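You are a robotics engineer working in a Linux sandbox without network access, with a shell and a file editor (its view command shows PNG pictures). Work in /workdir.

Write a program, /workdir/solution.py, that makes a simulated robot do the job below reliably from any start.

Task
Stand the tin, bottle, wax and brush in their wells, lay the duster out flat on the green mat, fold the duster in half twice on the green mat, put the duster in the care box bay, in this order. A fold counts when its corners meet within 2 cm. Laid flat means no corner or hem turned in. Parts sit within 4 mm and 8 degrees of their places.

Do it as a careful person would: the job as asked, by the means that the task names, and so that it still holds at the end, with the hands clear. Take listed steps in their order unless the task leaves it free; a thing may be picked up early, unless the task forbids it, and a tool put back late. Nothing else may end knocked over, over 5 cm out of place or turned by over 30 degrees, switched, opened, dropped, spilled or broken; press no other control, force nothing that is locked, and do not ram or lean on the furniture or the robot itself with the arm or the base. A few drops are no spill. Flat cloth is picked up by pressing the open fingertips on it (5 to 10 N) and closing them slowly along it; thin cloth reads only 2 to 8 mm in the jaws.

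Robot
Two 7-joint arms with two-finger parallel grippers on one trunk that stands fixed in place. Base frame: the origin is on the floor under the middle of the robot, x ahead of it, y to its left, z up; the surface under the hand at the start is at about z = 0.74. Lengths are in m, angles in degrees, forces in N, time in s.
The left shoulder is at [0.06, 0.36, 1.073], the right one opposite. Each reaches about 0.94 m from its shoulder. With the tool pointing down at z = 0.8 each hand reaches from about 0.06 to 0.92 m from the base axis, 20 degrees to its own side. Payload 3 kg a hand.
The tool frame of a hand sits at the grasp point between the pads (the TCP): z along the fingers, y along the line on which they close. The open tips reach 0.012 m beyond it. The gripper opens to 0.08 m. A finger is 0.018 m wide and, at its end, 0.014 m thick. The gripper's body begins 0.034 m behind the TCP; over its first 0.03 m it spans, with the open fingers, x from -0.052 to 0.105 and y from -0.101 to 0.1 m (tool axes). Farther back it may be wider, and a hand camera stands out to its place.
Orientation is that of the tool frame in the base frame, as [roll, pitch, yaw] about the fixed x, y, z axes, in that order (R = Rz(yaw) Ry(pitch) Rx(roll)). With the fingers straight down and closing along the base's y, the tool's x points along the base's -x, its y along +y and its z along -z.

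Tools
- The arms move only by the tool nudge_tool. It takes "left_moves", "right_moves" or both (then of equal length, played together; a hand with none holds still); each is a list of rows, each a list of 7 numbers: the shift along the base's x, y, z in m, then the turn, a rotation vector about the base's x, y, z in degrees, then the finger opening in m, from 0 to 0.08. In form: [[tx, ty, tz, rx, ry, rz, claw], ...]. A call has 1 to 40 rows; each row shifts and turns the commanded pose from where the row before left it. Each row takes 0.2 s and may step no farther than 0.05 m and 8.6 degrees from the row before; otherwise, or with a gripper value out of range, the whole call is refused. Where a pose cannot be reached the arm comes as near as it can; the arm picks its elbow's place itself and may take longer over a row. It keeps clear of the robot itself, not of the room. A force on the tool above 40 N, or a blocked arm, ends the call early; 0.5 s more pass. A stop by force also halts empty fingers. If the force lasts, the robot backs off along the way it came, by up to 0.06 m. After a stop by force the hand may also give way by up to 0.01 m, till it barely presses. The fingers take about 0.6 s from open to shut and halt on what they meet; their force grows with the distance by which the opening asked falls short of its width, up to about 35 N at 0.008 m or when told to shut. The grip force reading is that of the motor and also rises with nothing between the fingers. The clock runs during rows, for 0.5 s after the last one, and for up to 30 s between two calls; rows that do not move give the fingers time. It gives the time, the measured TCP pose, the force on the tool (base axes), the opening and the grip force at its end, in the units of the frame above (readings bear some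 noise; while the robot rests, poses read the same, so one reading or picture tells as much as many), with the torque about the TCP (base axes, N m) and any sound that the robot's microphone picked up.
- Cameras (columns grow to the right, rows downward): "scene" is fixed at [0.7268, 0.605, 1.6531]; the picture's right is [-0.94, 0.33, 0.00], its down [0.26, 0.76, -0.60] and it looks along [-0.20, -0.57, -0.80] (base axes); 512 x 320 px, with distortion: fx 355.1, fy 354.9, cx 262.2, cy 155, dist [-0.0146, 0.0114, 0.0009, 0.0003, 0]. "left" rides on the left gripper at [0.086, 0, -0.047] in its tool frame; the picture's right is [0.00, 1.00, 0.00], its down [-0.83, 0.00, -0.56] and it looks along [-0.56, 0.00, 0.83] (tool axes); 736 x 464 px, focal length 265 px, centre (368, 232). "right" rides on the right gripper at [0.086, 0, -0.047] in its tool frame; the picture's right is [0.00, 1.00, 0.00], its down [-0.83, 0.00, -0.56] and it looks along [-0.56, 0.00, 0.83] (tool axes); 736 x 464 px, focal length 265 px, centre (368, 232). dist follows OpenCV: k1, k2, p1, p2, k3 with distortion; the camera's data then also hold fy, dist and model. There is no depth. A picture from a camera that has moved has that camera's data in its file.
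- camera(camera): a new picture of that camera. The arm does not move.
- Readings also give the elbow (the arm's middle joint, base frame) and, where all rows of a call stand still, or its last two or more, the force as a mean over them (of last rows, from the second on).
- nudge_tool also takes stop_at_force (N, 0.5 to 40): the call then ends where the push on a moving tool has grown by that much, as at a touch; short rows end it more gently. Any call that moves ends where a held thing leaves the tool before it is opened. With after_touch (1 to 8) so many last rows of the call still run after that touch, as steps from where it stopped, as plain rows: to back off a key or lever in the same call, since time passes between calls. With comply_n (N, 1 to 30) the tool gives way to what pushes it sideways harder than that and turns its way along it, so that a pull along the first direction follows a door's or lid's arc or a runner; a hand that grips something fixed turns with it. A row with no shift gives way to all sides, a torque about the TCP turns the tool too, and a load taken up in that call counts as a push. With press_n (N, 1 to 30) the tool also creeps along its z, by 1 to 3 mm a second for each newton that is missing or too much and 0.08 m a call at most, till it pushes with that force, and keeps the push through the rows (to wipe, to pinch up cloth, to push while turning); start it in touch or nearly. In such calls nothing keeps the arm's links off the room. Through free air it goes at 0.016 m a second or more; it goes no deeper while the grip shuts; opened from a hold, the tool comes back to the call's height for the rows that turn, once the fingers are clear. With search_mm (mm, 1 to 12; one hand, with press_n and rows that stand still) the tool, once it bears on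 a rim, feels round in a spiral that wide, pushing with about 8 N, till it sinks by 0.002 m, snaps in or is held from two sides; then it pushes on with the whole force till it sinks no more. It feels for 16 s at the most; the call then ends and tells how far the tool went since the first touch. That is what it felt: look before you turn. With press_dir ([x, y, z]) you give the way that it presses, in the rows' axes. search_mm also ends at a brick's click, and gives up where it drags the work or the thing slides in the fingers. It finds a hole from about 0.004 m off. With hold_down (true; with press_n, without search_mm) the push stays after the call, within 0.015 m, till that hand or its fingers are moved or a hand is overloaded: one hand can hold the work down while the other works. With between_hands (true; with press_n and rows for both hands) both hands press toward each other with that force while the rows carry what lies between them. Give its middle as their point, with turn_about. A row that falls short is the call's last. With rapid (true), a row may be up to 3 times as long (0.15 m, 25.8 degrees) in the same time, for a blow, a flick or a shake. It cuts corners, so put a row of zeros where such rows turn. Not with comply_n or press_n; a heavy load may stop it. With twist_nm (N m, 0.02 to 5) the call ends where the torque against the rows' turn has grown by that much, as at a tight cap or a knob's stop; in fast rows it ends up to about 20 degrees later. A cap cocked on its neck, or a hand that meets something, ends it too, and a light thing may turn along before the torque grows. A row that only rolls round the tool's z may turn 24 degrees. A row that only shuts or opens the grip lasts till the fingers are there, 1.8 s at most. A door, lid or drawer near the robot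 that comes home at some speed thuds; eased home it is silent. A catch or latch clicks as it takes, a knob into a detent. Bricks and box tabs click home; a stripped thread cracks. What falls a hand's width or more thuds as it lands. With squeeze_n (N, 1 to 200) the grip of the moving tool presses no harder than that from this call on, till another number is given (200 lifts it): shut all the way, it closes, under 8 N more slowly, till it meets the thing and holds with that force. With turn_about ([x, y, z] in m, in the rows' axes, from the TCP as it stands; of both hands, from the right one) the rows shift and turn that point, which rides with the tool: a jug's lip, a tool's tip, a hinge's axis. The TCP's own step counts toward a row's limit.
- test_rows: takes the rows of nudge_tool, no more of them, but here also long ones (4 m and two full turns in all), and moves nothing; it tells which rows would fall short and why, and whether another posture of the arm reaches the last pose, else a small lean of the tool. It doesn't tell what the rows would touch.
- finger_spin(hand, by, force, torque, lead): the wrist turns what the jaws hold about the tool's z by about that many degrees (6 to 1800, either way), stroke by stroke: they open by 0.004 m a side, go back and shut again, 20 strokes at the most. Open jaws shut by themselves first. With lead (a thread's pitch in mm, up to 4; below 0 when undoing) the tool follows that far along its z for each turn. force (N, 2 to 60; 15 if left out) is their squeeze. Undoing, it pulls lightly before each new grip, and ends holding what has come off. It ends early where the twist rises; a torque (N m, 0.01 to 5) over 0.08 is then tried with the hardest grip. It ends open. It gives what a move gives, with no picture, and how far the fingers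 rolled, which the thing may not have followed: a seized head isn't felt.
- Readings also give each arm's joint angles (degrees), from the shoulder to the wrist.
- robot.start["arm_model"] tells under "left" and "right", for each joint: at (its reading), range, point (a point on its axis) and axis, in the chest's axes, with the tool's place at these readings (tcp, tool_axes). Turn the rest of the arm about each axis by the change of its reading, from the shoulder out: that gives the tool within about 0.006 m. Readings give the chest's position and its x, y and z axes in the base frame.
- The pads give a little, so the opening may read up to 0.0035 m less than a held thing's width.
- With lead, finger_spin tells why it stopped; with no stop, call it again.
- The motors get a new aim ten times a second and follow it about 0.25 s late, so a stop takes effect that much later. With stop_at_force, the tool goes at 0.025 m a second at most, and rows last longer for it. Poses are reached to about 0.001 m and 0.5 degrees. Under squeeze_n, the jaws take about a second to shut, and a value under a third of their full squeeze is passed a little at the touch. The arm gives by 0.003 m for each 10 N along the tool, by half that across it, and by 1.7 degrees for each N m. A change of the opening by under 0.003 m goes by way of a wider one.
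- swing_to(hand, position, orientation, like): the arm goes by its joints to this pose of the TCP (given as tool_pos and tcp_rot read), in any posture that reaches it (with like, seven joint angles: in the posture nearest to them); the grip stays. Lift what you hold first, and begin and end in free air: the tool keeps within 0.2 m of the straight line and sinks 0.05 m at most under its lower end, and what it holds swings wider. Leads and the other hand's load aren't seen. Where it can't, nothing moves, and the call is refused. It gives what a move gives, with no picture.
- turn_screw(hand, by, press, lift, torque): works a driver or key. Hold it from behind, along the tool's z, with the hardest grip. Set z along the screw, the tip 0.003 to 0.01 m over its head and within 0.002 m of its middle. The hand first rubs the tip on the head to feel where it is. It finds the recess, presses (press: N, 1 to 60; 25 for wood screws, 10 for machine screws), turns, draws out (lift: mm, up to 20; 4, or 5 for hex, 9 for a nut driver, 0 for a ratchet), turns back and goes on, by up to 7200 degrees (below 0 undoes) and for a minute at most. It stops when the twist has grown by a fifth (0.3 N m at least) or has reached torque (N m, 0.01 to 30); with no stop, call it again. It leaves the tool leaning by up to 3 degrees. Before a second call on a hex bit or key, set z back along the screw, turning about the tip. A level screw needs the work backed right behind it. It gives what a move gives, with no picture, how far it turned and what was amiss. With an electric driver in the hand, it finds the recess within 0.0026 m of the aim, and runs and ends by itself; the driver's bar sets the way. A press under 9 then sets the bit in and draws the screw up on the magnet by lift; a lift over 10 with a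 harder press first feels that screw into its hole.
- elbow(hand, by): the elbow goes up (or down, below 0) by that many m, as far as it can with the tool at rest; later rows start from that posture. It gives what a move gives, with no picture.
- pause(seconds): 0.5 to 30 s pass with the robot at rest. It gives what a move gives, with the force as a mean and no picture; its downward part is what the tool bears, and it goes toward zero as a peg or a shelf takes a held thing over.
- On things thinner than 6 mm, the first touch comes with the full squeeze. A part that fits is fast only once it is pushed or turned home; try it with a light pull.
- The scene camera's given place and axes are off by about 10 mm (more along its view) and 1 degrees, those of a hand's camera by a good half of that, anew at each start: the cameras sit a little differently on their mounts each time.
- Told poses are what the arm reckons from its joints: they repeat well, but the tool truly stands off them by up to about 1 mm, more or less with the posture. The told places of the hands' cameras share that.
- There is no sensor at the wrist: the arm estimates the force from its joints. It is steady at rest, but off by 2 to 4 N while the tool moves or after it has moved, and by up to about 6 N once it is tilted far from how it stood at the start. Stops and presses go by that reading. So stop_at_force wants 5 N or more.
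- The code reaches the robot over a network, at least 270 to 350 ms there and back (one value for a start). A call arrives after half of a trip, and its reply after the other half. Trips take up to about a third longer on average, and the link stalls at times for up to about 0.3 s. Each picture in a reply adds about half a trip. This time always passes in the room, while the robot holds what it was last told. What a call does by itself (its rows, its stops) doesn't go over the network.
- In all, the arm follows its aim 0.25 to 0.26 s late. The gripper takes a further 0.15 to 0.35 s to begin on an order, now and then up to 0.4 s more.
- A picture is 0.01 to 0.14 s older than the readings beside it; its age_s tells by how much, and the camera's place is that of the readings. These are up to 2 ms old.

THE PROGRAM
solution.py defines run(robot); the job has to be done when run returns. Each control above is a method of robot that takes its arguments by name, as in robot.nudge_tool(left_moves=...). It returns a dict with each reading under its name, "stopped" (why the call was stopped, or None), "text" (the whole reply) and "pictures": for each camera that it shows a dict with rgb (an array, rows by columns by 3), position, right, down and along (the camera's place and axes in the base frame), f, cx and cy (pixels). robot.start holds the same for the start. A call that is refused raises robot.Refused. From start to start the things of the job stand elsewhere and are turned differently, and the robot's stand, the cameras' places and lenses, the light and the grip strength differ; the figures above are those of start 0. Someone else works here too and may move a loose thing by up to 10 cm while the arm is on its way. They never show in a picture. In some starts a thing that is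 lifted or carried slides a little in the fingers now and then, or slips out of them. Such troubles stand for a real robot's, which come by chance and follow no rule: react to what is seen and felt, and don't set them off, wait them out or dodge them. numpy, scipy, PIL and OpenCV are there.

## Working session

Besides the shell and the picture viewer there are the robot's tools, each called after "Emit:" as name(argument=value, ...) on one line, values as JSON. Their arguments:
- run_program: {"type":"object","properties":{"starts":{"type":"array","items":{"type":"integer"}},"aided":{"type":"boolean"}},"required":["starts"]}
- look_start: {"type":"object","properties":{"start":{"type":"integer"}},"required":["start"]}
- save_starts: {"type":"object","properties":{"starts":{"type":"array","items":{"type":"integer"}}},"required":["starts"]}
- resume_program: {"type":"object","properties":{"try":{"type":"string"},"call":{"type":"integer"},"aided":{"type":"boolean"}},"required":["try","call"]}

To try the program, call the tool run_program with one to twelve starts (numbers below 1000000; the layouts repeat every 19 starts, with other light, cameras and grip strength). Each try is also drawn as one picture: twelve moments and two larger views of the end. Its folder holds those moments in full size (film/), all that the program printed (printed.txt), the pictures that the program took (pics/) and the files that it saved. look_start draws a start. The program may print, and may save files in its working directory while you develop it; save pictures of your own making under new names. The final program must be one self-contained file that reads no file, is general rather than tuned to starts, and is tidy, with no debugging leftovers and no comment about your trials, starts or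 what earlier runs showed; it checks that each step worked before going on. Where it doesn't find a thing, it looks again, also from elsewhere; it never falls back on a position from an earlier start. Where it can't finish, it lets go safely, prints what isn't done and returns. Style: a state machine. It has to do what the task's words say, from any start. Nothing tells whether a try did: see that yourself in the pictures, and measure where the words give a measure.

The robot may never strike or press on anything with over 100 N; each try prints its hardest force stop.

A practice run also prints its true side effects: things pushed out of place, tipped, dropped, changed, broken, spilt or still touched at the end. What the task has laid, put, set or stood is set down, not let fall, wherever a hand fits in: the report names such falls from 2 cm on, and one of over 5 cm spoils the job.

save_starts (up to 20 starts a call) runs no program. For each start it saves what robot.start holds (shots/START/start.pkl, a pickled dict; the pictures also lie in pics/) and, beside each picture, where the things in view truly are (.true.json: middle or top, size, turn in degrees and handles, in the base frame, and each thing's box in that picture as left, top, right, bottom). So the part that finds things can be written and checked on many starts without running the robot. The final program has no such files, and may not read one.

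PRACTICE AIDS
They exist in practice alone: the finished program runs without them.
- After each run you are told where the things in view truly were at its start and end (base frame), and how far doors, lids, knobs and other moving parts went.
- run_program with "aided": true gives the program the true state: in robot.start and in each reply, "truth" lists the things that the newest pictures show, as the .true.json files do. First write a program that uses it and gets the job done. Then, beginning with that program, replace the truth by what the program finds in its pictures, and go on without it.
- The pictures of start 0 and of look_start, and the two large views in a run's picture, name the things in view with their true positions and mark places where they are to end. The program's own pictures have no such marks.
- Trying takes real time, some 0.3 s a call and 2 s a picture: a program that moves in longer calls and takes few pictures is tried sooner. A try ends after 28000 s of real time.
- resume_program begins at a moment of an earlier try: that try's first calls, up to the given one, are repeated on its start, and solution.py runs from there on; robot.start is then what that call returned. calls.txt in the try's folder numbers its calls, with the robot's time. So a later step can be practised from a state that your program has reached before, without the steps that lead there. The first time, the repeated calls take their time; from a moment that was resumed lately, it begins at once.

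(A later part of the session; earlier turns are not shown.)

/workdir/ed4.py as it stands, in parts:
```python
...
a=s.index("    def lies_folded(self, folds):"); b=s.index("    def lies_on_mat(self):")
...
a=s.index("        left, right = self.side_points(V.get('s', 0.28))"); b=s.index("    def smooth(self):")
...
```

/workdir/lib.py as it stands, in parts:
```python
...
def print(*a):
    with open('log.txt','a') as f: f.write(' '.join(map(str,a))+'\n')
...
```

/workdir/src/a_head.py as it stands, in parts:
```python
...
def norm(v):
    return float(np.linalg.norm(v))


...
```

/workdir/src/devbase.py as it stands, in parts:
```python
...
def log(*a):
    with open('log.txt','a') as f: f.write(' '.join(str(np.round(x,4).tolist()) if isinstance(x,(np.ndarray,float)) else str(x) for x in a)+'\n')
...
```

```bash
cd /workdir; cat > c4.py <<'E'
# scoop width, and the corners by layer after fold 2 / smooth / stow, with the outline's numbers
import glob,re,sys,numpy as np
T=lambda l:np.array(eval(re.search(r'\[\[.*\]\]',l)[0]))*1e3
for d in sorted(sum([glob.glob('runs/'+g) for g in sys.argv[1].split(',')],[])):
    L=open(d+'/log.txt').read().split('\n'); o=None; last=None; st=''; w=''
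    for l in L:
        if 'TRUE' in l: last=T(l)
        if l.startswith('ACT fold1'):
            m=last.mean(0); o=[int(np.argmax((last-m)[:,:2]@v)) for v in ((1,-1),(-1,-1),(-1,1),(1,1))]; w=''
        if l.startswith('ACT'): st=l[4:].strip()
        if o is None: continue
        if st=='fold2' and l.startswith('lifted'): w+=re.search(r'\[(.*?)\]',l)[1][:4]+' '
        if l.startswith('sides 2') and st in sys.argv[2]:
            c=last[o]; D=c[:,None]-c; a=re.findall(r'\[[^\]]*\]',l)
            print(d[5:].replace('start','').ljust(8),w.ljust(10),st[:5].ljust(5),' '.join('(%3d %3d %2d)'%(*(p-c[0])[:2],p[2]-740) for p in c[1:]),'%2d/%2d'%(np.linalg.norm(D,axis=2).max(),np.linalg.norm(D[...,:2],axis=2).max()),str([round(x) for x in eval(a[0])]).replace(' ',''),a[1].replace(' ',''))
E
python3 c4.py '051_*,055_*,056_*,057_*' 'smooth' | sort -k2 -n; python3 c4.py '051_*,055_*,056_*,057_*' 'stow'
```

```text
055_44   2.4 2.8    smoot (-15   5  1) (-10   3  7) (-18  27  6) 32/32 [9,6,-3,-7] [8,11,3,3]
055_44   2.4 2.8    smoot (-15   5  1) (-10   3  7) (-18  27  6) 32/32 [9,6,-3,-7] [8,11,3,3]
055_50   2.5 3.1    smoot (  0  -1  5) ( -1  -1 16) (  2   4 15) 13/ 5 [1,2,1,3] [4,0,4,4]
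055_50   2.5 3.1    smoot (  0  -1  5) ( -1  -1 16) (  2   4 15) 13/ 5 [1,2,1,3] [4,0,4,4]
057_137  2.8 3.1    smoot ( -1   3  4) (  2  -4 12) (  0   2 13) 12/ 7 [0,-3,-9,4] [6,3,2,-1]
057_137  2.8 3.1    smoot ( -1   3  4) (  2  -4 12) (  0   2 13) 12/ 7 [0,-3,-9,4] [6,3,2,-1]
056_123  2.9        smoot ( -2   7  2) ( -4  -2  4) (  0   7 18) 18/ 9 [3,3,1,3] [3,3,4,3]
056_123  2.9        smoot ( -2   7  2) ( -4  -2  4) (  0   7 18) 18/ 9 [3,3,1,3] [3,3,4,3]
057_134  2.9        smoot (  1   3 10) (  3  -4 11) ( -7  17 15) 23/23 [6,10,0,0] [3,11,2,3]
057_134  2.9        smoot (  1   3 10) (  3  -4 11) ( -7  17 15) 23/23 [6,10,0,0] [3,11,2,3]
056_102  3.0        smoot (  1  -4  8) (-10  12  4) (-10  16 11) 23/22 [6,9,-2,4] [4,11,2,2]
056_102  3.0        smoot (  1  -4  8) (-10  12  4) (-10  16 11) 23/22 [6,9,-2,4] [4,11,2,2]
056_131  3.0        smoot ( 11  -9  3) ( -2  -7  7) ( -1  -2  9) 15/14 [5,4,1,3] [4,3,5,4]
056_131  3.0        smoot ( 11  -9  3) ( -2  -7  7) ( -1  -2  9) 15/14 [5,4,1,3] [4,3,5,4]
056_43   3.0        smoot ( -5   7  1) (  1  -6  8) ( -2   2 11) 15/14 [4,-1,1,2] [3,5,3,3]
056_43   3.0        smoot ( -5   7  1) (  1  -6  8) ( -2   2 11) 15/14 [4,-1,1,2] [3,5,3,3]
057_139  3.0        smoot ( -2   3  3) (  2  -7  5) ( -4  18 20) 29/25 [9,4,1,2] [4,9,5,2]
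057_139  3.0        smoot ( -2   3  3) (  2  -7  5) ( -4  18 20) 29/25 [9,4,1,2] [4,9,5,2]
057_135  3.1        smoot (  2  -6  1) (  4   4  6) (  1  10 11) 18/16 [10,-1,-2,1] [3,4,2,1]
057_135  3.1        smoot (  2  -6  1) (  4   4  6) (  1  10 11) 18/16 [10,-1,-2,1] [3,4,2,1]
057_146  3.1        smoot ( -1   1  2) ( -5  -3 14) ( -1   2 13) 14/ 6 [4,4,0,1] [3,2,6,2]
057_146  3.1        smoot ( -1   1  2) ( -5  -3 14) ( -1   2 13) 14/ 6 [4,4,0,1] [3,2,6,2]
057_133  3.2        smoot ( -2   5  5) (  4   6 12) (  1  27 22) 34/27 [14,1,-12,-9] [6,4,2,-2]
057_133  3.2        smoot ( -2   5  5) (  4   6 12) (  1  27 22) 34/27 [14,1,-12,-9] [6,4,2,-2]
057_139  3.3        smoot ( -8   6  2) ( -7 -14  1) (-12   4  4) 20/20 [14,5,0,-7] [5,5,7,1]
057_139  3.3        smoot ( -8   6  2) ( -7 -14  1) (-12   4  4) 20/20 [14,5,0,-7] [5,5,7,1]
055_40   3.4        smoot (  0   2  4) ( -6  -6  7) ( -1   3 16) 15/10 [-2,3,3,0] [2,-1,9,1]
055_40   3.4        smoot (  0   2  4) ( -6  -6  7) ( -1   3 16) 15/10 [-2,3,3,0] [2,-1,9,1]
056_131  3.5        smoot ( -2   2  3) ( -3  -2 12) (-14  15 12) 23/20 [4,15,3,3] [2,11,7,3]
056_131  3.5        smoot ( -2   2  3) ( -3  -2 12) (-14  15 12) 23/20 [4,15,3,3] [2,11,7,3]
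057_141  3.5        smoot ( -2   0  3) ( -3 -11  9) ( -4   6 22) 22/17 [9,2,-2,-5] [4,2,6,-1]
057_141  3.5        smoot ( -2   0  3) ( -3 -11  9) ( -4   6 22) 22/17 [9,2,-2,-5] [4,2,6,-1]
055_38   4.10       smoot ( -2  -4  3) (  1  -4 15) (  4   2 19) 18/ 8 [5,0,0,2] [3,3,2,4]
055_38   4.10       smoot ( -2  -4  3) (  1  -4 15) (  4   2 19) 18/ 8 [5,0,0,2] [3,3,2,4]
055_48   4.8        smoot (  2  -5  2) (  7  -5 14) ( 13   2 11) 16/13 [4,3,-9,-10] [5,4,5,2]
055_48   4.8        smoot (  2  -5  2) (  7  -5 14) ( 13   2 11) 16/13 [4,3,-9,-10] [5,4,5,2]
055_41   5.10       smoot (  0  -1  3) (  1  -2  6) (  2   6 19) 19/ 8 [1,-2,1,3] [3,3,3,3]
055_41   5.10       smoot (  0  -1  3) (  1  -2  6) (  2   6 19) 19/ 8 [1,-2,1,3] [3,3,3,3]
056_125  5.3        smoot (  1  -5  3) ( -4  -7  5) ( -2  -5 13) 13/ 8 [0,1,0,3] [3,1,7,2]
056_125  5.3        smoot (  1  -5  3) ( -4  -7  5) ( -2  -5 13) 13/ 8 [0,1,0,3] [3,1,7,2]
055_56   5.4        smoot ( -2  -4  2) ( -4  -2  3) ( -2   4 14) 14/ 8 [3,3,0,1] [4,5,3,2]
055_56   5.4        smoot ( -2  -4  2) ( -4  -2  3) ( -2   4 14) 14/ 8 [3,3,0,1] [4,5,3,2]
057_145  5.5        smoot (  2  -7  5) ( -2  -6  6) ( -1  -4 11) 10/ 7 [4,2,2,1] [3,4,3,3]
057_145  5.5        smoot (  2  -7  5) ( -2  -6  6) ( -1  -4 11) 10/ 7 [4,2,2,1] [3,4,3,3]
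057_136  5.7        smoot ( -1  -3  2) ( -5  -5  4) ( -1  -2 16) 15/ 7 [3,4,2,2] [3,3,8,3]
057_136  5.7        smoot ( -1  -3  2) ( -5  -5  4) ( -1  -2 16) 15/ 7 [3,4,2,2] [3,3,8,3]
057_147  6.0        smoot ( -1   0  4) ( -2  -6 12) ( -1   0 19) 18/ 6 [4,5,2,4] [3,3,6,2]
057_147  6.0        smoot ( -1   0  4) ( -2  -6 12) ( -1   0 19) 18/ 6 [4,5,2,4] [3,3,6,2]
055_42   6.10       smoot (-15 -20  1) (-22 -20  1) (-20 -16 16) 29/29 [3,4,0,2] [3,4,5,2]
055_42   6.10       smoot (-15 -20  1) (-22 -20  1) (-20 -16 16) 29/29 [3,4,0,2] [3,4,5,2]
056_127  6.10       smoot (  0  -6  2) ( -5  -5 10) ( -4  -2 13) 12/ 7 [4,3,0,2] [4,2,6,2]
056_127  6.10       smoot (  0  -6  2) ( -5  -5 10) ( -4  -2 13) 12/ 7 [4,3,0,2] [4,2,6,2]
056_113  6.3        smoot ( -1  -3  2) ( -5  -1  2) ( -4   0 12) 11/ 5 [4,4,1,0] [3,3,7,2]
056_113  6.3        smoot ( -1  -3  2) ( -5  -1  2) ( -4   0 12) 11/ 5 [4,4,1,0] [3,3,7,2]
057_143  6.3        smoot (  0  -4  5) ( -3  -4 12) ( -1   1 13) 12/ 5 [6,2,-1,1] [3,1,2,3]
057_143  6.3        smoot (  0  -4  5) ( -3  -4 12) ( -1   1 13) 12/ 5 [6,2,-1,1] [3,1,2,3]
055_39   6.5        smoot ( -2  -2  2) ( -4  -2  6) ( -1   2 11) 10/ 5 [5,1,0,3] [5,3,3,3]
055_39   6.5        smoot ( -2  -2  2) ( -4  -2  6) ( -1   2 11) 10/ 5 [5,1,0,3] [5,3,3,3]
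055_52   6.5        smoot ( -3  -5  2) ( -1  -5 13) (  0  -2 13) 13/ 5 [6,-1,1,4] [3,3,1,4]
055_52   6.5        smoot ( -3  -5  2) ( -1  -5 13) (  0  -2 13) 13/ 5 [6,-1,1,4] [3,3,1,4]
055_54   6.8        smoot (  2  -4  2) ( -2  -3 11) ( -2   2 12) 12/ 7 [4,4,1,-1] [2,3,4,3]
055_54   6.8        smoot (  2  -4  2) ( -2  -3 11) ( -2   2 12) 12/ 7 [4,4,1,-1] [2,3,4,3]
057_151  8.6 3.4    smoot ( -2   4  3) (  5 -13  1) (  1   9 16) 26/22 [14,-1,2,3] [5,7,6,2]
057_151  8.6 3.4    smoot ( -2   4  3) (  5 -13  1) (  1   9 16) 26/22 [14,-1,2,3] [5,7,6,2]
051_11   6.10       stow  (  0  -3  9) ( -1   2 13) (  0   6 18) 12/ 9 [1,1,-8,-5] [4,4,2,1]
051_27   6.5        stow  (  4  -1 18) (  6   7 18) (  6  10 19) 16/11 [2,-1,-18,-5] [3,6,7,0]
051_30   3.3        stow  (  0   3  9) (  5  -8 15) (  5   4 22) 16/12 [4,4,-14,-10] [4,6,2,-6]
051_46   2.3 3.0    stow  (  1   8 11) ( 16   9 25) ( 53  72 16) 89/89 [17,-3,-16,10] [5,8,3,10]
051_49   11.9       stow  (  0  -1  9) (  0   6 10) ( -2  15 20) 19/16 [2,4,-14,-11] [6,9,3,-3]
051_65   3.4        stow  (  4  -3 16) (  5   5 14) (  8  22 28) 30/25 [10,-8,-14,-11] [6,6,3,-1]
051_68   3.1        stow  (  0  -4  8) (  0   8 24) (  2   7 28) 22/12 [1,0,-9,-2] [3,6,1,0]
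051_87   6.10       stow  (  1  -5  8) (  0  -2 13) (  0  10 19) 18/15 [4,-2,-18,-7] [5,7,0,-3]
055_38   4.10       stow  (  3  -1  9) (  6   2 20) (  7   9 25) 21/11 [3,2,-8,-9] [2,6,3,-1]
055_39   6.5        stow  (  1  -1  8) (  1   2 14) (  2   6 17) 11/ 7 [3,0,-12,-6] [5,5,2,-2]
055_40   3.4        stow  (  5   3 10) (  1  -6 14) (  4   7 21) 16/13 [11,0,-21,-11] [5,5,3,-7]
055_41   5.10       stow  (  1   1  9) (  3   2 13) (  5  10 26) 22/11 [1,1,-10,-9] [3,6,2,-1]
055_42   6.10       stow  (  2  -3  9) ( -4  -1  8) ( -5   4 16) 12/ 9 [5,5,-19,-9] [5,8,3,-4]
055_44   2.4 2.8    stow  (-12   9  7) ( -6   9 14) (-15  49 16) 52/51 [-52,9,-21,2] [-1,22,-1,1]
055_48   4.8        stow  ( -1  -6  8) (  6  -4 22) ( 15  -1 17) 19/16 [4,7,-18,-17] [5,6,6,-1]
055_50   2.5 3.1    stow  (  1  -1 18) (  2   0 27) (  5   7 26) 12/ 8 [3,-2,-9,-2] [6,5,2,1]
055_52   6.5        stow  (  0  -3 14) (  5   1 21) (  5   6 21) 13/10 [1,2,-6,-4] [4,3,6,-1]
055_54   6.8        stow  (  3  -3  7) (  3   1 21) (  1   9 22) 19/12 [3,1,-8,-8] [3,6,3,-2]
055_56   5.4        stow  (  3  -4  9) (  3  -1 10) (  5   5 20) 14/ 9 [0,0,-7,-1] [3,5,3,2]
056_102  3.0        stow  (  1  -3 15) ( -9  14 12) ( -9  21 19) 26/26 [13,-3,-16,-4] [5,11,2,1]
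056_113  6.3        stow  (  1  -2  8) ( -3   3 10) ( -2   5 18) 12/ 7 [4,2,-12,-7] [4,5,3,1]
056_123  2.9        stow  (  0   3  9) (  5   5 15) (  5  18 27) 27/18 [5,-2,-8,0] [7,2,4,1]
056_125  5.3        stow  (  3  -3  9) ( -2  -3 11) ( -1   0 19) 12/ 5 [8,2,-19,-5] [6,6,4,-1]
056_127  6.10       stow  (  4  -3  9) (  2   0 17) (  3   4 21) 14/ 7 [2,0,-11,-2] [5,4,2,0]
056_131  3.0        stow  ( 12  -7 16) (  0   2 16) (  0   7 17) 18/18 [10,1,-11,-1] [4,13,0,1]
056_43   3.0        stow  (  0   5  8) (  7  -4 18) (  4   6 18) 15/11 [10,0,-13,-4] [6,8,2,2]
057_136  5.7        stow  (  1  -2  8) (  0  -2 11) (  2   1 25) 18/ 3 [2,-2,-10,-9] [5,4,3,-4]
057_137  2.8 3.1    stow  ( -1   7 10) (  2   1 18) (  2  12 19) 17/12 [6,-3,-30,-9] [9,6,2,-10]
057_141  3.5        stow  ( -1  10  7) ( -7  -2 27) (-12  24 27) 33/26 [-36,12,-22,-2] [1,15,-2,4]
057_143  6.3        stow  (  1  -3 13) (  3   1 19) (  1   7 18) 13/10 [3,3,-13,-11] [4,4,3,-2]
057_145  5.5        stow  (  5  -4 13) (  2   0 14) (  1   1 19) 12/ 6 [6,1,-12,-6] [4,7,1,-2]
057_146  3.1        stow  (  0   4  9) (  1   9 26) (  0  20 19) 23/20 [10,1,-17,-11] [7,7,2,-4]
057_147  6.0        stow  (  0   4 19) (  6   4 23) (  7  15 27) 25/16 [2,2,-5,-8] [4,4,3,0]
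```

```bash
cd /workdir; for d in runs/057_start13[3467] runs/057_start139 runs/075_start180; do echo $d; grep -E "r=" $d/log.txt | sed -n '1p;$p' | cut -c1-160; tail -1 $d/calls.txt | cut -c1-120; ls $d/pics/*.png | wc -l; done; grep -n -E "ACT|pic" runs/057_start139/log.txt | grep -A1 ACT | grep -v '^--' | cut -c1-90 | paste - - | cut -c1-170; cat src/devbase.py; cat build.py
```

```text
runs/057_start133
#1 t=2.9 r=3 left [0.3999, 0.58, 1.0199] rot [-180.0, 0.0, 134.8] F [-0.2, -0.3, 0.7] w 0.0799 q [-9, -23, -24, 149, -11, 53, -69]  
#307 t=946.0 r=2200 right [0.5532, -0.082, 1.0758] rot [-179.9, -33.9, -0.2] F [-0.7, 0.7, -1.6] w 0.0799 q [-20, -11, 50, 136, -22, 23, -130]  
308 946.3 s camera
61
runs/057_start134
#1 t=2.8 r=4 left [0.4, 0.5796, 1.0195] rot [-179.8, 0.1, 134.9] F [1.9, 0.8, 1.3] w 0.0799 q [-5, -24, -28, 149, -13, 54, -68]  
#300 t=940.5 r=2111 right [0.5027, -0.131, 1.0767] rot [179.9, -34.0, 0.0] F [-0.5, -0.4, -1.9] w 0.0799 q [-95, 30, 128, 144, -67, 44, -103]  
301 940.8 s camera
60
runs/057_start136
#1 t=3.5 r=4 left [0.3996, 0.5803, 1.0198] rot [179.9, -0.1, 134.9] F [-0.8, 1.5, 0.7] w 0.0801 q [-9, -23, -24, 149, -12, 53, -69]  
#260 t=778.8 r=1642 left [0.3999, 0.5808, 1.0202] rot [-180.0, 0.0, 135.0] F [0.8, -1.0, 0.2] w 0.0799 q [-53, -22, 19, 149, 9, 53, -85]  
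260 778.8 s nudge_tool
52
runs/057_start137
#1 t=2.6 r=3 left [0.4002, 0.5807, 1.02] rot [179.9, 0.1, 134.9] F [0.1, 1.1, 0.5] w 0.08 q [-5, -24, -28, 149, -13, 53, -68]  
#329 t=972.7 r=2103 right [0.4529, -0.0818, 1.0764] rot [-180.0, -33.9, -0.2] F [-1.8, 0.7, 1.6] w 0.0797 q [6, -25, 33, 150, -17, 25, -127]  
330 973.1 s camera
67
runs/057_start139
#1 t=2.8 r=4 left [0.3998, 0.5802, 1.0205] rot [179.9, 0.2, 134.9] F [1.1, 0.5, 0.2] w 0.0799 q [-8, -23, -25, 149, -12, 53, -69]  
#371 t=1122.1 r=2536 right [0.4021, -0.1306, 1.077] rot [-179.9, -34.0, -0.1] F [-0.1, -1.3, -0.8] w 0.0799 q [-4, -48, 47, 161, 24, 29, -158]  
372 1122.4 s camera
72
runs/075_start180
#1 t=3.2 r=3 left [0.3996, 0.5796, 1.0191] rot [-180.0, 0.1, 134.8] F [-1.8, -0.4, -0.5] w 0.0801 q [-3, -24, -29, 149, -14, 53, -67]  
#165 t=551.0 r=1233 right [0.5533, -0.2806, 1.0764] rot [179.8, -34.1, 0.0] F [0.9, -0.6, -0.2] w 0.0801 q [-114, 34, 124, 146, -66, 34, -123]  
166 551.4 s camera
37
167:ACT tip [0.5472, -0.0169] [0.6393, -0.1958] 0.303	170:#99 pic 125_left.png
207:ACT tip [0.5345, -0.0179] [0.5611, -0.2283] 0.286	210:#116 pic 145_left.png
246:ACT hem [0.6659, -0.0032] [0.5232, -0.1526] 0.527	249:#132 pic 164_left.png
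284:ACT hem [0.4927, 0.0043] [0.4355, -0.1726] 0.458	287:#147 pic 181_left.png
323:ACT fold1	326:#162 pic 198_left.png
359:ACT corners	375:#183 pic 222_right.png
379:ACT fold2	381:#185 pic 224_right.png
400:ACT smooth	423:#209 pic 250_left.png
436:ACT unfold	438:#214 pic 256_right.png
457:ACT tip [0.4211, -0.1105] [0.5582, -0.3116] 0.365	460:#226 pic 269_left.png
496:ACT hem [0.5702, -0.0471] [0.5603, -0.2212] 0.507	499:#241 pic 285_left.png
534:ACT hem [0.4418, -0.0152] [0.4006, -0.2218] 0.537	537:#256 pic 301_left.png
572:ACT stretch	586:#276 pic 323_right.png
591:ACT stretch	605:#284 pic 331_right.png
610:ACT stretch	624:#292 pic 340_right.png
629:ACT turn out	638:#298 pic 346_right.png
644:ACT fold1	647:#301 pic 349_left.png
680:ACT corners	696:#322 pic 372_right.png
700:ACT fold2	702:#324 pic 374_right.png
721:ACT draw	723:#334 pic 384_right.png
740:ACT smooth	763:#358 pic 410_left.png
776:ACT unfold	778:#363 pic 415_right.png


import os, re, time, pickle
def log(*a):
    with open('log.txt','a') as f: f.write(' '.join(str(np.round(x,4).tolist()) if isinstance(x,(np.ndarray,float)) else str(x) for x in a)+'\n')
def start_no(): return int(re.findall(r'start(\d+)',os.getcwd())[-1])
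class Spy:
    def __init__(s,robot):
        s.r=robot; s.start=robot.start; s.Refused=robot.Refused; s.n=0; s.last=robot.start; s.truth={}; s.note(robot.start); s.t0=time.time()
    def note(s,o):
        for t in o.get('truth',[]): s.truth[t['name']]=t
    def __getattr__(s,name):
        def f(**k):
            o=getattr(s.r,name)(**k); s.n+=1; s.note(o)
            if name=='camera':
                d=s.truth.get('duster')
                import glob
                fs=sorted(glob.glob('pics/*.png'))
                log(f"#{s.n} pic {os.path.basename(fs[-1]) if fs else ''}")
                if fs:
                    with open('shots.pkl','ab') as g: pickle.dump(dict(file=fs[-1],n=s.n,truth=dict(s.truth),now=[t['name'] for t in o.get('truth',[])],jaw=s.last.get(k['camera']+'_width',0.08)),g)
            elif name=='test_rows':
                if 'short' in o['text']: log(f"#{s.n} test",o['text'][:200])
            else:
                s.last=o
                for h in HANDS:
                    if h+'_moves' in k or name!='nudge_tool':
                        log(f"#{s.n} t={o['t']} r={time.time()-s.t0:.0f} {h} {o[h+'_tool_pos']} rot {o[h+'_tcp_rot']} F {o[h+'_ft_force']} w {o[h+'_width']} q {[round(x) for x in o[h+'_joint angles']]}",{a:b for a,b in k.items() if 'moves' not in a} or '',o['stopped'] or '')
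            return o
        return f

TN={'tin':'dubbin tin','bottle':'oil bottle','wax':'wax block','brush':'horsehair brush'}
def off_truth(robot,part,pose):
    t=robot.truth.get(TN[part.name])
    if pose is None or t is None: return None if pose is None else np.round(pose.p,4).tolist()
    c=placed(pose,part.middle); return 'ERR',np.round((c-t['centre'])*1e3,1).tolist()+([] if part.is_round else [round(wrap(bearing(pose.R[:,0])-t['yaw']-90,180),1)])+([] if pose.R[2,2]>0.9 else ['LYING'])
def log_cloth(robot):
    d=robot.truth.get('duster')
    if d:
        c=np.array(d['own_corners']); D=np.linalg.norm(c[:,None]-c,axis=2)*1e3
        log('   TRUE',d['lies_open'],d['own_corners'],'top',d['top_z'],'' if np.sort(D.ravel())[7]>60 else f'all {D.max():.0f}' if D.max()<100 else f'pairs {np.sort(D.ravel())[4:8:2].round()}')
def dev_pic(robot,c): robot.camera(camera=c)
def restore(B,d):
    B.errors,B.casts,mat,box=pickle.load(open(f'/workdir/runs/{d}/cal.dev','rb')); B.mat,B.box=Pose(*mat),Pose(*box)
def pop_variant():
    L=open('/workdir/queue.txt').read().strip().split('\n'); open('/workdir/queue.txt','w').write('\n'.join(L[1:])+'\n'); log('VARIANT',L[0]); print(L[0]); return {**dict(skip=1,setbacks=1,layings=0),**eval('dict('+L[0]+')')}
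def variant():
    L=eval(open('/workdir/variants.txt').read()); v={**L.get('all',{}),**L.get(start_no(),{})}; log('VARIANT',v); return v
import sys
open('/workdir/solution.py','w').write(''.join(open(f'/workdir/src/{n}.py').read() for n in sys.argv[1:]))
```

```bash
cd /workdir; cat src/a_head.py src/b_arms.py
```

```text
import copy
import itertools
from collections import Counter, namedtuple

import cv2
import numpy as np
from scipy import ndimage
from scipy.spatial import ConvexHull, cKDTree
from scipy.spatial.distance import cdist
from scipy.spatial.transform import Rotation

HANDS = ("left", "right")
SIDE = {"left": 1, "right": -1}
OTHER = {"left": "right", "right": "left"}
TABLE_Z = 0.74
UP = np.array([0.0, 0.0, 1.0])


class Setback(Exception):
    """A step did not work; the state machine looks again and goes on from what it sees."""


# ------------------------------------------------------------------ geometry

Pose = namedtuple("Pose", "p R")
DOWN = np.diag([-1.0, 1.0, -1.0])


def turn(vector):
    """Rotation matrix of a rotation vector in degrees."""
    return Rotation.from_rotvec(np.asarray(vector, float), degrees=True).as_matrix()


def turn_of(R):
    return Rotation.from_matrix(R).as_rotvec(degrees=True)


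def compass(angle):
    return np.array([np.cos(np.radians(angle)), np.sin(np.radians(angle)), 0.0])


def bearing(v):
    return float(np.degrees(np.arctan2(v[1], v[0])))


def wrap(angle, period=360.0):
    return (angle + period / 2) % period - period / 2


def norm(v):
    return float(np.linalg.norm(v))


def unit(v):
    return np.asarray(v, float) / max(norm(v), 1e-9)


def at_height(p, z):
    return np.array([p[0], p[1], z])


def placed(pose, points):
    """Points given in the frame of a pose, in the base frame."""
    return pose.p + np.asarray(points) @ pose.R.T


def chain(a, b):
    """Pose b, given in the frame of pose a, in the base frame."""
    return Pose(placed(a, b.p), a.R @ b.R)


def inverse(pose):
    return Pose(-pose.p @ pose.R, pose.R.T)


def level_pose(x, y, yaw, z=TABLE_Z):
    return Pose(np.array([x, y, z]), turn(yaw * UP))


def tool(yaw, lean=0.0, heading=None):
    """Tool turned by yaw from straight down, its fingers then swung by lean towards heading.

    At yaw 0 the jaws close along y and the camera is on the robot's side.  With the heading
    left out, a positive lean lowers the camera and a negative one raises it.
    """
    heading = yaw if heading is None else heading
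    return turn(lean * compass(heading - 90)) @ turn(yaw * UP) @ DOWN


def tilt_and_yaw(R):
    axis = np.cross(-UP, R[:, 2])
    tilt = unit(axis) * np.degrees(np.arctan2(norm(axis), -R[2, 2]))
    return tilt, bearing(-(turn(-tilt) @ R)[:, 0])


# ------------------------------------------------------------------ arms

UPPER_ARM, FOREARM, WRIST_OFFSET, WRIST_TO_TCP = 0.3266, 0.3928, 0.088, 0.207


def shoulder(hand):
    return np.array([0.06, 0.36 * SIDE[hand], 1.073])


def wrist_of(hand, pose):
    """The wrist centre: on a ring round the tool's axis, on the side of the shoulder."""
    z = pose.R[:, 2]
    ring = pose.p - WRIST_TO_TCP * z
    home = shoulder(hand) - ring
    return ring + WRIST_OFFSET * unit(home - (home @ z) * z)


def spare_reach(hand, pose):
    return UPPER_ARM + FOREARM - norm(wrist_of(hand, pose) - shoulder(hand))


def unwound_yaw(hand, pose):
    """Tilt and yaw of a pose, the yaw on the branch that the last joint can reach."""
    tilt, yaw = tilt_and_yaw(pose.R)
    middle = bearing(pose.p - shoulder(hand)) - 45 * SIDE[hand]
    return tilt, middle + wrap(yaw - middle)


def blend(hand, a, b, shares):
    (tilt_a, yaw_a), (tilt_b, yaw_b) = unwound_yaw(hand, a), unwound_yaw(hand, b)
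    return [Pose(a.p + s * (b.p - a.p),
                 turn(tilt_a + s * (tilt_b - tilt_a)) @ tool(yaw_a + s * (yaw_b - yaw_a)))
            for s in shares]


def swept_angle(hand, a, b):
    poses = blend(hand, a, b, np.linspace(0, 1, 9))
    return 8 * max(norm(turn_of(v.R @ u.R.T)) for u, v in zip(poses, poses[1:]))


def elbow_of(hand, wrist):
    """The elbow when it stands straight above the line from the shoulder to the wrist."""
    line = wrist - shoulder(hand)
    along = np.clip((norm(line) ** 2 + UPPER_ARM ** 2 - FOREARM ** 2) / (2 * norm(line)),
                    -UPPER_ARM, UPPER_ARM)
    lift = unit(np.cross(np.cross(line, UP), line)) * np.sqrt(UPPER_ARM ** 2 - along ** 2)
    return shoulder(hand) + along * unit(line) + lift


def within_reach(hand, pose, spare=0.002):
    roll = unwound_yaw(hand, pose)[1] - bearing(pose.p - shoulder(hand)) + 45 * SIDE[hand]
    return spare < spare_reach(hand, pose) < 0.5 and abs(roll) < 155


def raised(pose, by):
    return Pose(pose.p + by * UP, pose.R)


def still(hand, rows=2):
    """A way point that lets the arm settle."""
    return {hand: None, "rows": rows}


PARK = {h: Pose(np.array([0.4, 0.58 * SIDE[h], 1.02]), tool(-45 * SIDE[h])) for h in HANDS}
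PARK_JOINTS = [-33, -21, 0, 149, 0, 53, -78]
CLEAR_Z = 0.9


class Arms:
    """Turns way points into rows, and keeps the newest readings and the commanded poses."""

    def __init__(self, robot):
        self.robot = robot
        self.reading = robot.start
        self.aim = {h: self.pose(h) for h in HANDS}
        self.jaw = {h: float(np.clip(self.width(h), 0, 0.08)) for h in HANDS}

    def pose(self, hand):
        R = Rotation.from_euler("xyz", self.reading[hand + "_tcp_rot"], degrees=True).as_matrix()
        return Pose(np.array(self.reading[hand + "_tool_pos"], float), R)

    def width(self, hand):
        return self.reading[hand + "_width"]

    def _rows(self, way, step, degrees):
        hands = [h for h in HANDS if any(h in point or h + "_jaw" in point for point in way)]
        aim, jaw, rows = dict(self.aim), dict(self.jaw), {h + "_moves": [] for h in hands}
        for point in way:
            goal = {h: aim[h] if point.get(h) is None else point[h] for h in hands}
            goal = {h: g if isinstance(g, Pose) else Pose(np.array(g, float), aim[h].R)
                    for h, g in goal.items()}
            count = max(max(norm(goal[h].p - aim[h].p) / point.get("step", step),
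                            swept_angle(h, aim[h], goal[h]) / degrees) for h in hands)
            count = max(int(np.ceil(count - 1e-6)), point.get("rows", 1))
            for h in hands:
                jaw[h] = float(np.clip(point.get(h + "_jaw", jaw[h]), 0, 0.08))
                poses = blend(h, aim[h], goal[h], np.linspace(0, 1, count + 1))
                rows[h + "_moves"] += [
                    [*map(float, v.p - u.p), *map(float, turn_of(v.R @ u.R.T)), jaw[h]]
                    for u, v in zip(poses, poses[1:])]
                aim[h] = goal[h]
        return rows, {h: aim[h] for h in hands}, jaw

    def feel(self, *way, step=0.049, **options):
        """Go through the way points; gives why the move was stopped, or None.

        A way point maps "left" and "right" to a pose or a position, "left_jaw" and
        "right_jaw" to an opening, and may set its own "step" and least number of "rows".
        """
        rows, aim, self.jaw = self._rows(way, step, 8.3)
        for first in range(0, max(map(len, rows.values())), 40):
            part = {name: moves[first:first + 40] for name, moves in rows.items()}
            self.reading = self.robot.nudge_tool(**part, **options)
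            if self.reading["stopped"]:
                break
        for h in HANDS if self.reading["stopped"] else aim:
            now = self.pose(h)
            as_asked = not self.reading["stopped"] and "press_n" not in options and (
                norm(now.p - aim[h].p) < 0.003 and norm(turn_of(now.R @ aim[h].R.T)) < 1.5)
            self.aim[h] = aim[h] if as_asked else now
        return self.reading["stopped"]

    def move(self, *way, **options):
        """Like feel, for a move that has to arrive."""
        goals = self._rows(way, 1, 180)[1]
        stopped = self.feel(*way, **options)
        if stopped:
            raise Setback(stopped)
        for hand, goal in goals.items():
            if norm(self.pose(hand).p - goal.p) > 0.012:
                raise Setback(f"the {hand} arm fell short")

    def can_follow(self, *way):
        rows = self._rows([{h: point[h] for h in HANDS if h in point} for point in way], 0.3, 45)[0]
        return "short" not in self.robot.test_rows(**rows)["text"]

    def overhead(self, **goals):
        """Way points that take hands to their goals over the top of everything on the table."""
        def lifted(poses):
            return {h: raised(poses[h], max(0.0, CLEAR_Z - poses[h].p[2])) for h in goals}

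        return [lifted(self.aim), lifted(goals), goals]

    def park(self, *hands):
        """Move hands out of the way, and untwist their arms there."""
        away = {h: PARK[h] for h in hands if norm(self.aim[h].p - PARK[h].p) > 0.02}
        if away:
            self.feel(*self.overhead(**away))
        for hand in hands:
            joints = np.array(self.reading[hand + "_joint angles"])
            if abs(joints - PARK_JOINTS).max() > 30:
                angles = Rotation.from_matrix(PARK[hand].R).as_euler("xyz", degrees=True)
                self.reading = self.robot.swing_to(
                    hand=hand, position=PARK[hand].p.tolist(), orientation=angles.tolist(),
                    like=PARK_JOINTS)
                self.aim[hand] = self.pose(hand)
```

```bash
cd /workdir; cat > c5.py <<'E'
import glob,re,sys,numpy as np
T=lambda l:np.array(eval(re.search(r'\[\[.*\]\]',l)[0]))*1e3
rows=[]
for d in sorted(sum([glob.glob('runs/'+g) for g in sys.argv[1].split(',')],[])):
    L=open(d+'/log.txt').read().split('\n'); o=None; last=None; st=''; first=False; n=0
    for i,l in enumerate(L):
        if 'TRUE' in l: last=T(l)
        if ' pic ' in l: pic=l.split()[2][:3]
        if l.startswith('ACT') and l.split()[1] in ('hem','tip'): n+=1
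        if l.startswith('ACT fold1'):
            m=last.mean(0); o=[int(np.argmax((last-m)[:,:2]@v)) for v in ((1,-1),(-1,-1),(-1,1),(1,1))]; first=True
        if l.startswith('sides 1'): s1=re.findall(r'\[[^\]]*\]',l)
        if l.startswith('ACT fold2') and first:
            first=False; c=last[o]; seg=L[i:i+14]
            w=[x for x in seg if x.startswith('pinched')]; sh=[x for x in seg if x.startswith('shift')]
            k=[x for x in seg if 'press_n' in x]
            if not w: continue
            P=np.array(eval(re.search(r'right (\[.*?\])',k[-1])[1]))*1e3 if k else np.zeros(3)
            F=re.search(r'F (\[.*?\])',k[-1])[1] if k else ''
            along=(c[2]-c[1]); along/=np.linalg.norm(along)
            rows.append((float(re.search(r'\[(.*?)\]',w[0])[1]),d[5:].replace('start',''),pic,'n',n,'ord',o,'L3-L4',(c[2]-c[3]).round().astype(int).tolist(),'z4',int(c[3,2]-740),'tcp-L4',(P-c[3]).round().astype(int).tolist(),'x',int(P[0]),int(P[1]),F,[round(x) for x in eval(s1[0])]))
for r in sorted(rows): print('%.1f'%r[0],*[str(x).replace(' ','') for x in r[1:]])
E
python3 c5.py '051_*,055_*,056_*,057_*'
```

```text
2.3 051_46 128 n 4 ord [0,1,2,3] L3-L4 [-29,53,0] z4 1 tcp-L4 [1,16,14] x 493 -64 [-1.8,2.2,7.7] [7,1,-3,-9]
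2.5 055_50 221 n 4 ord [0,1,2,3] L3-L4 [-5,2,0] z4 1 tcp-L4 [45,-36,13] x 506 -18 [-1.9,4.2,8.4] [4,-1,-6,0]
2.8 055_44 190 n 3 ord [2,3,0,1] L3-L4 [1,6,1] z4 4 tcp-L4 [44,-30,10] x 456 -20 [-1.2,2.1,6.9] [2,-3,0,3]
2.8 057_137 366 n 6 ord [0,1,2,3] L3-L4 [0,3,6] z4 1 tcp-L4 [48,-34,13] x 495 30 [-0.1,1.4,7.3] [1,-1,-6,-1]
3.0 057_139 222 n 4 ord [2,1,0,3] L3-L4 [0,6,7] z4 1 tcp-L4 [44,-34,13] x 458 -22 [-0.2,1.9,7.7] [1,-2,-11,0]
3.1 051_68 098 n 3 ord [3,2,1,0] L3-L4 [-1,-7,11] z4 1 tcp-L4 [37,-37,13] x 547 -40 [1.2,3.7,7.2] [2,-1,-3,0]
3.1 056_123 188 n 2 ord [0,1,2,3] L3-L4 [1,3,5] z4 1 tcp-L4 [47,-34,12] x 552 -141 [-1.6,3.7,8.3] [2,0,-3,0]
3.1 057_134 257 n 5 ord [2,3,0,1] L3-L4 [2,4,7] z4 1 tcp-L4 [49,-38,12] x 508 -22 [-1.9,1.7,8.3] [-3,0,-6,-1]
3.1 057_137 202 n 3 ord [2,3,0,1] L3-L4 [0,4,-1] z4 2 tcp-L4 [49,-32,12] x 501 28 [0.0,2.0,8.0] [-1,0,-7,0]
3.2 056_131 275 n 5 ord [1,0,3,2] L3-L4 [-2,-5,-1] z4 5 tcp-L4 [50,-36,9] x 556 8 [-0.5,3.9,7.3] [-7,-3,0,-1]
3.2 057_133 272 n 4 ord [2,1,0,3] L3-L4 [-2,3,1] z4 1 tcp-L4 [47,-30,13] x 556 34 [-0.1,1.3,8.7] [1,-1,-6,-1]
3.2 057_135 289 n 7 ord [1,2,3,0] L3-L4 [-1,-8,4] z4 1 tcp-L4 [49,-34,13] x 495 -93 [-2.1,3.2,8.6] [5,-5,-8,1]
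3.3 051_30 086 n 2 ord [2,3,0,1] L3-L4 [0,1,7] z4 2 tcp-L4 [38,-38,12] x 546 -43 [-0.5,1.1,9.2] [-2,1,-3,0]
3.3 056_43 234 n 3 ord [2,3,0,1] L3-L4 [1,6,2] z4 4 tcp-L4 [46,-33,10] x 556 8 [2.4,1.6,8.1] [1,-3,-5,-5]
3.4 051_65 106 n 3 ord [1,0,3,2] L3-L4 [-1,-11,10] z4 1 tcp-L4 [37,-36,13] x 485 -68 [-0.2,2.8,7.4] [-2,-1,-5,-2]
3.4 057_146 312 n 7 ord [2,3,0,1] L3-L4 [-1,4,2] z4 7 tcp-L4 [47,-32,7] x 498 -65 [-0.7,1.7,7.6] [-1,0,-3,0]
3.5 056_131 181 n 3 ord [2,3,0,1] L3-L4 [1,3,5] z4 3 tcp-L4 [47,-34,11] x 553 6 [-1.0,3.0,6.6] [-1,-1,-4,-2]
3.5 057_141 340 n 9 ord [2,3,0,1] L3-L4 [-46,46,0] z4 1 tcp-L4 [6,7,14] x 499 -71 [-3.0,1.9,8.2] [-3,-1,-5,-2]
4.1 057_139 372 n 7 ord [0,3,2,1] L3-L4 [-3,5,3] z4 4 tcp-L4 [47,-32,10] x 461 -19 [0.5,2.8,8.3] [0,-2,-3,2]
4.2 055_40 202 n 4 ord [2,1,0,3] L3-L4 [-1,2,12] z4 1 tcp-L4 [50,-34,13] x 499 -91 [2.6,1.9,8.9] [-3,-1,-2,0]
4.3 055_38 365 n 9 ord [1,2,3,0] L3-L4 [-2,-5,1] z4 1 tcp-L4 [48,-38,13] x 558 32 [1.3,3.2,7.7] [4,-2,-4,-1]
4.4 056_102 417 n 11 ord [1,2,3,0] L3-L4 [-3,-7,5] z4 5 tcp-L4 [49,-34,9] x 557 -87 [0.7,1.6,8.4] [4,-1,-4,0]
5.3 055_48 337 n 8 ord [3,2,1,0] L3-L4 [-6,-1,0] z4 1 tcp-L4 [42,-36,13] x 608 -138 [-1.1,2.8,9.6] [2,-1,-3,-4]
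5.4 055_41 241 n 4 ord [3,2,1,0] L3-L4 [0,-3,6] z4 1 tcp-L4 [46,-37,13] x 503 -92 [-1.6,4.8,8.7] [0,0,-2,-1]
5.4 055_56 201 n 3 ord [1,2,3,0] L3-L4 [-2,-7,16] z4 3 tcp-L4 [45,-35,10] x 463 -66 [-0.8,2.6,7.4] [-2,0,-4,2]
5.5 057_145 330 n 8 ord [1,2,3,0] L3-L4 [-3,-7,0] z4 3 tcp-L4 [45,-39,11] x 505 -19 [-1.0,2.0,8.6] [0,-2,-5,2]
5.6 056_125 221 n 5 ord [3,0,1,2] L3-L4 [-3,-7,4] z4 1 tcp-L4 [47,-38,13] x 554 -42 [0.7,2.2,7.5] [4,0,-6,-1]
5.9 057_136 243 n 4 ord [3,2,1,0] L3-L4 [-4,-6,13] z4 1 tcp-L4 [51,-36,13] x 510 -90 [-0.5,2.4,8.5] [-1,-2,-4,0]
6.0 057_147 301 n 8 ord [2,1,0,3] L3-L4 [-2,-1,1] z4 1 tcp-L4 [47,-36,13] x 605 6 [-1.6,3.7,8.3] [-1,1,-4,1]
6.1 051_11 100 n 3 ord [3,2,1,0] L3-L4 [-4,-6,3] z4 3 tcp-L4 [35,-37,11] x 544 -41 [0.4,3.3,7.7] [2,0,-3,0]
6.1 051_87 099 n 3 ord [3,2,1,0] L3-L4 [-3,-2,6] z4 1 tcp-L4 [37,-36,12] x 544 -42 [-1.8,4.5,9.4] [1,-1,-9,-1]
6.3 055_42 325 n 8 ord [3,0,1,2] L3-L4 [4,-4,18] z4 1 tcp-L4 [49,-34,13] x 498 33 [1.5,2.7,8.3] [0,0,1,1]
6.5 051_27 119 n 3 ord [1,0,3,2] L3-L4 [-2,-7,-2] z4 6 tcp-L4 [38,-34,8] x 487 -67 [-0.2,2.2,7.0] [-6,-1,0,0]
6.5 055_39 198 n 2 ord [3,2,1,0] L3-L4 [-3,-2,1] z4 6 tcp-L4 [44,-36,8] x 500 -19 [-1.0,2.7,8.5] [1,0,-4,0]
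6.5 055_52 215 n 3 ord [1,2,3,0] L3-L4 [1,-2,2] z4 1 tcp-L4 [46,-36,12] x 605 7 [-0.8,1.4,7.2] [0,-2,-5,1]
6.5 056_113 237 n 6 ord [3,2,1,0] L3-L4 [-1,-9,13] z4 1 tcp-L4 [48,-37,13] x 462 -66 [-0.5,1.8,7.4] [1,0,-5,-2]
6.5 056_127 179 n 3 ord [1,2,3,0] L3-L4 [3,-5,2] z4 1 tcp-L4 [50,-36,13] x 500 -65 [1.0,3.7,8.7] [1,0,-5,0]
6.5 057_143 225 n 3 ord [1,2,3,0] L3-L4 [-2,-3,1] z4 1 tcp-L4 [47,-38,12] x 609 -140 [0.3,3.6,7.5] [1,0,-6,-1]
6.8 055_54 346 n 9 ord [1,2,3,0] L3-L4 [3,-4,3] z4 1 tcp-L4 [51,-35,13] x 560 -90 [-0.1,2.7,7.8] [3,-2,-4,-1]
8.2 056_109 342 n 9 ord [3,2,1,0] L3-L4 [-2,-10,18] z4 1 tcp-L4 [47,-38,13] x 604 4 [0.9,2.9,8.4] [5,-3,-7,-1]
8.6 057_151 288 n 4 ord [2,1,0,3] L3-L4 [0,4,6] z4 1 tcp-L4 [49,-32,13] x 461 -67 [-1.9,3.4,10.5] [0,1,-4,2]
8.8 055_42 237 n 6 ord [2,1,0,3] L3-L4 [3,5,7] z4 14 tcp-L4 [46,-26,0] x 496 33 [1.4,3.3,6.1] [4,1,-8,0]
9.5 055_44 321 n 5 ord [0,1,2,3] L3-L4 [1,7,9] z4 4 tcp-L4 [47,-33,10] x 460 -17 [-1.1,3.8,8.7] [5,0,-6,-2]
11.5 056_129 367 n 10 ord [1,2,3,0] L3-L4 [-3,-3,7] z4 1 tcp-L4 [47,-37,13] x 554 -40 [-3.2,0.8,9.8] [1,-1,-4,1]
11.5 056_96 288 n 5 ord [3,0,1,2] L3-L4 [-3,-6,-3] z4 7 tcp-L4 [46,-36,7] x 508 -17 [-0.3,2.7,5.4] [0,1,-3,-2]
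11.9 051_49 098 n 3 ord [3,2,1,0] L3-L4 [-2,-7,5] z4 1 tcp-L4 [38,-38,13] x 545 -41 [-0.3,3.3,6.8] [-1,-1,-5,-1]
```

```bash
cd /workdir; cat > c6.py <<'E'
import glob,re,sys,numpy as np
T=lambda l:np.array(eval(re.search(r'\[\[.*\]\]',l)[0]))*1e3
rows=[]
for d in sorted(sum([glob.glob('runs/'+g) for g in sys.argv[1].split(',')],[])):
    L=open(d+'/log.txt').read().split('\n'); o=None; last=None; st=''; sk=[]; cur=None
    for i,l in enumerate(L):
        if 'TRUE' in l: last=T(l)
        if l.startswith('ACT'):
            st=l.split()[1]
            if st in('hem','tip','drag'): sk=[]
        if l.startswith('skew'): sk.append(round(float(l.split()[1])))
        if l.startswith('ACT fold1'):
            m=last.mean(0); o=[int(np.argmax((last-m)[:,:2]@v)) for v in ((1,-1),(-1,-1),(-1,1),(1,1))]
            c=last[o][:,:2]; diag=np.linalg.norm(c[0]-c[2])-np.linalg.norm(c[1]-c[3])
            cur=[o[3]%2,d[5:].replace('start',''),'skews',sk,'diag13-24 %.0f'%diag]; rows.append(cur)
        if l.startswith('sides 1') and st in('fold1','corners'):
            c=last[o]; cur+= [st[:4],(c[2]-c[3])[:2].round().astype(int).tolist(),(c[1]-c[0])[:2].round().astype(int).tolist()]
        if l.startswith('pinched') and st=='fold2' and d<'runs/06': cur+=['w',re.search(r'\[(.*?)\]',l)[1][:3]]
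for r in sorted(rows): print(*[str(x).replace(', ',',') for x in r])
E
python3 c6.py '051_*,055_*,056_*,057_*,075_*'; grep -n "def skew" -A8 src/f_outline.py
```

```text
0 051_11 skews [3] diag13-24 -4 fold [-4,-6] [0,-4] w 6.1
0 051_27 skews [7,-2] diag13-24 4 fold [-2,-7] [1,8] w 6.5
0 051_49 skews [1] diag13-24 -6 fold [-2,-7] [0,-5] w 11.
0 051_65 skews [4] diag13-24 1 fold [-1,-11] [-1,4] w 3.4
0 051_68 skews [3] diag13-24 -1 fold [-1,-7] [-1,-6] w 3.1
0 051_87 skews [3] diag13-24 -6 fold [-3,-2] [0,-8] w 6.1
0 055_38 skews [10,3] diag13-24 0 fold [-2,-5] [-2,-3] w 4.3
0 055_39 skews [10,1] diag13-24 -2 fold [-3,-2] [-3,-1] w 6.5
0 055_41 skews [10,-2] diag13-24 -10 fold [0,-3] [0,0] w 5.4
0 055_42 skews [10,-1,1] diag13-24 -19 fold [4,-4] [-16,-23] w 6.3
0 055_48 skews [0,-5] diag13-24 1 fold [-6,-1] [0,-4] w 5.3
0 055_52 skews [6,-2,-1] diag13-24 -7 fold [1,-2] [-3,-5] w 6.5
0 055_54 skews [12,3] diag13-24 -7 fold [3,-4] [0,-4] w 6.8
0 055_56 skews [6,-1] diag13-24 -6 fold [-2,-7] [-4,-2] w 5.4
0 056_102 skews [13,2] diag13-24 -8 fold [-3,-7] [-2,-5] w 4.4
0 056_109 skews [11,2,14] diag13-24 -11 fold [-2,-10] [0,-7] w 8.2 w 8.0
0 056_113 skews [3] diag13-24 -5 fold [-1,-9] [-1,-2] w 6.5
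0 056_125 skews [3,4] diag13-24 2 fold [-3,-7] [2,-5] w 5.6
0 056_127 skews [4] diag13-24 -15 fold [3,-5] [-1,-5] w 6.5
0 056_129 skews [6,-1,6] diag13-24 11 fold [-3,-3] [-3,4] w 11. w 11.
0 056_131 skews [-3] diag13-24 12 fold [-2,-5] [13,5] w 3.2
0 056_96 skews [-2,9] diag13-24 7 fold [-3,-6] [-3,-2] w 11. w 11.
0 057_135 skews [5,0,-70] diag13-24 -13 fold [-1,-9] [2,-4] corn [-1,-8] [2,-4] w 3.2
0 057_136 skews [9,0] diag13-24 -13 fold [-1,-9] [0,-4] corn [-4,-6] [-1,-3] w 5.8
0 057_143 skews [8,2,3] diag13-24 0 fold [-2,-3] [0,-3] corn [-2,-3] [-1,-4] w 6.5
0 057_145 skews [-1,2,3] diag13-24 -10 fold [-2,-5] [1,3] corn [-3,-7] [1,1] w 5.5
0 075_159 skews [11,5] diag13-24 -12 fold [-3,-8] [2,-5] corn [-2,-8] [2,-5]
0 075_160 skews [11,1] diag13-24 -1 fold [1,-10] [3,9] corn [1,-9] [2,-2]
0 075_163 skews [6,3] diag13-24 -13 fold [-2,-5] [-1,-5] corn [-3,-5] [-1,-5]
0 075_169 skews [14,1,-1,-7,0] diag13-24 -0 fold [-1,-4] [2,-1] corn [-1,-3] [1,0]
0 075_179 skews [7,1] diag13-24 -6 fold [-1,-5] [-2,-6] corn [-1,-6] [-3,-7]
0 075_182 skews [5,0] diag13-24 -2 fold [1,-4] [-4,2] corn [1,-3] [-4,0]
0 075_186 skews [-10,1,-1] diag13-24 -0 fold [-8,-17] [14,-20] corn [-9,-14] [14,-21]
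1 051_30 skews [-11,1] diag13-24 -3 fold [0,1] [-1,4] w 3.3
1 051_46 skews [-1] diag13-24 7 fold [-29,53] [-3,11] w 2.3 w 3.0
1 055_40 skews [-1] diag13-24 18 fold [-1,2] [1,3] w 4.2
1 055_42 skews [-1] diag13-24 5 fold [3,5] [-2,7] w 8.8
1 055_44 skews [-4] diag13-24 6 fold [1,7] [-4,6] w 9.5
1 055_44 skews [1] diag13-24 -8 fold [1,6] [-12,6] w 2.8 w 2.8
1 055_50 skews [-6,1] diag13-24 2 fold [-5,2] [3,-2] w 2.5 w 3.1
1 056_102 skews [0,-2,1] diag13-24 11 fold [-1,12] [-11,21]
1 056_102 skews [4,5,-10,13,5] diag13-24 -4 fold [1,7] [-11,13]
1 056_123 skews [-11,-2,-3] diag13-24 8 fold [1,3] [-2,8] w 3.1
1 056_131 skews [-3,102] diag13-24 3 fold [1,3] [-1,3] w 3.5
1 056_43 skews [-4] diag13-24 8 fold [1,6] [-4,11] w 3.3
1 057_133 skews [-16,-3,-3,-2] diag13-24 10 fold [15,10] [-2,14] corn [14,11] [-4,12]
1 057_133 skews [-6,-1,-71] diag13-24 5 fold [-1,2] [-2,3] corn [-2,3] [-2,4] w 3.2
1 057_134 skews [-5,-5,-1,60] diag13-24 13 fold [1,3] [6,10] corn [2,4] [3,5] w 3.1
1 057_137 skews [-3,1] diag13-24 4 fold [0,3] [-1,4] corn [0,3] [-2,3] w 2.8
1 057_137 skews [-2,25] diag13-24 0 fold [0,4] [0,4] corn [0,4] [0,4] w 3.1 w 3.4
1 057_139 skews [-6,-6,-6,0,0,-55] diag13-24 8 fold [-3,5] [1,8] corn [-3,5] [-1,7] w 4.1
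1 057_139 skews [-5,-44] diag13-24 9 fold [1,4] [-3,3] corn [0,6] [-3,5] w 3.0
1 057_141 skews [-15,-7,2,-49] diag13-24 7 fold [-46,45] [-4,1] corn [-46,46] [-3,2] w 3.5
1 057_146 skews [-1] diag13-24 -3 fold [-1,3] [0,6] corn [-1,4] [-1,3] w 3.4
1 057_147 skews [0,1] diag13-24 18 fold [0,-1] [1,5] corn [-2,-1] [0,3] w 6.0
1 057_151 skews [-6,-1,-3,117] diag13-24 9 fold [0,4] [-2,4] corn [0,4] [-2,5] w 8.6 w 3.6
1 057_151 skews [-5,-5,-5,-5,5] diag13-24 18 fold [1,10] [-9,11] corn [0,11] [-13,12]
1 075_161 skews [-8,0,-3] diag13-24 3 fold [0,-5] [0,3] corn [-1,-1] [-1,4]
1 075_167 skews [-20,-1,-3,2] diag13-24 -1 fold [-4,3] [0,1] corn [-3,1] [-2,1]
1 075_188 skews [-4,-3] diag13-24 21 fold [-17,35] [-2,12] corn [-19,37] [-3,11]
115:    def skew(self):
116-        """How far the quadrangle's far side is sheared to the left of its near one."""
117-        ring = self.quadrangle()
118-        return (norm(ring[1] - ring[3]) - norm(ring[0] - ring[2])) / np.sqrt(2)
119-
120-    def shift_to(self, other, spot, shift=np.zeros(3), radius=0.045):
121-        """How far the edge near a spot has to move to lie on that of another outline."""
122-        near = self.points[np.linalg.norm((self.points - spot)[:, :2], axis=1) < radius]
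123-        edge = other.points[other.true]
```

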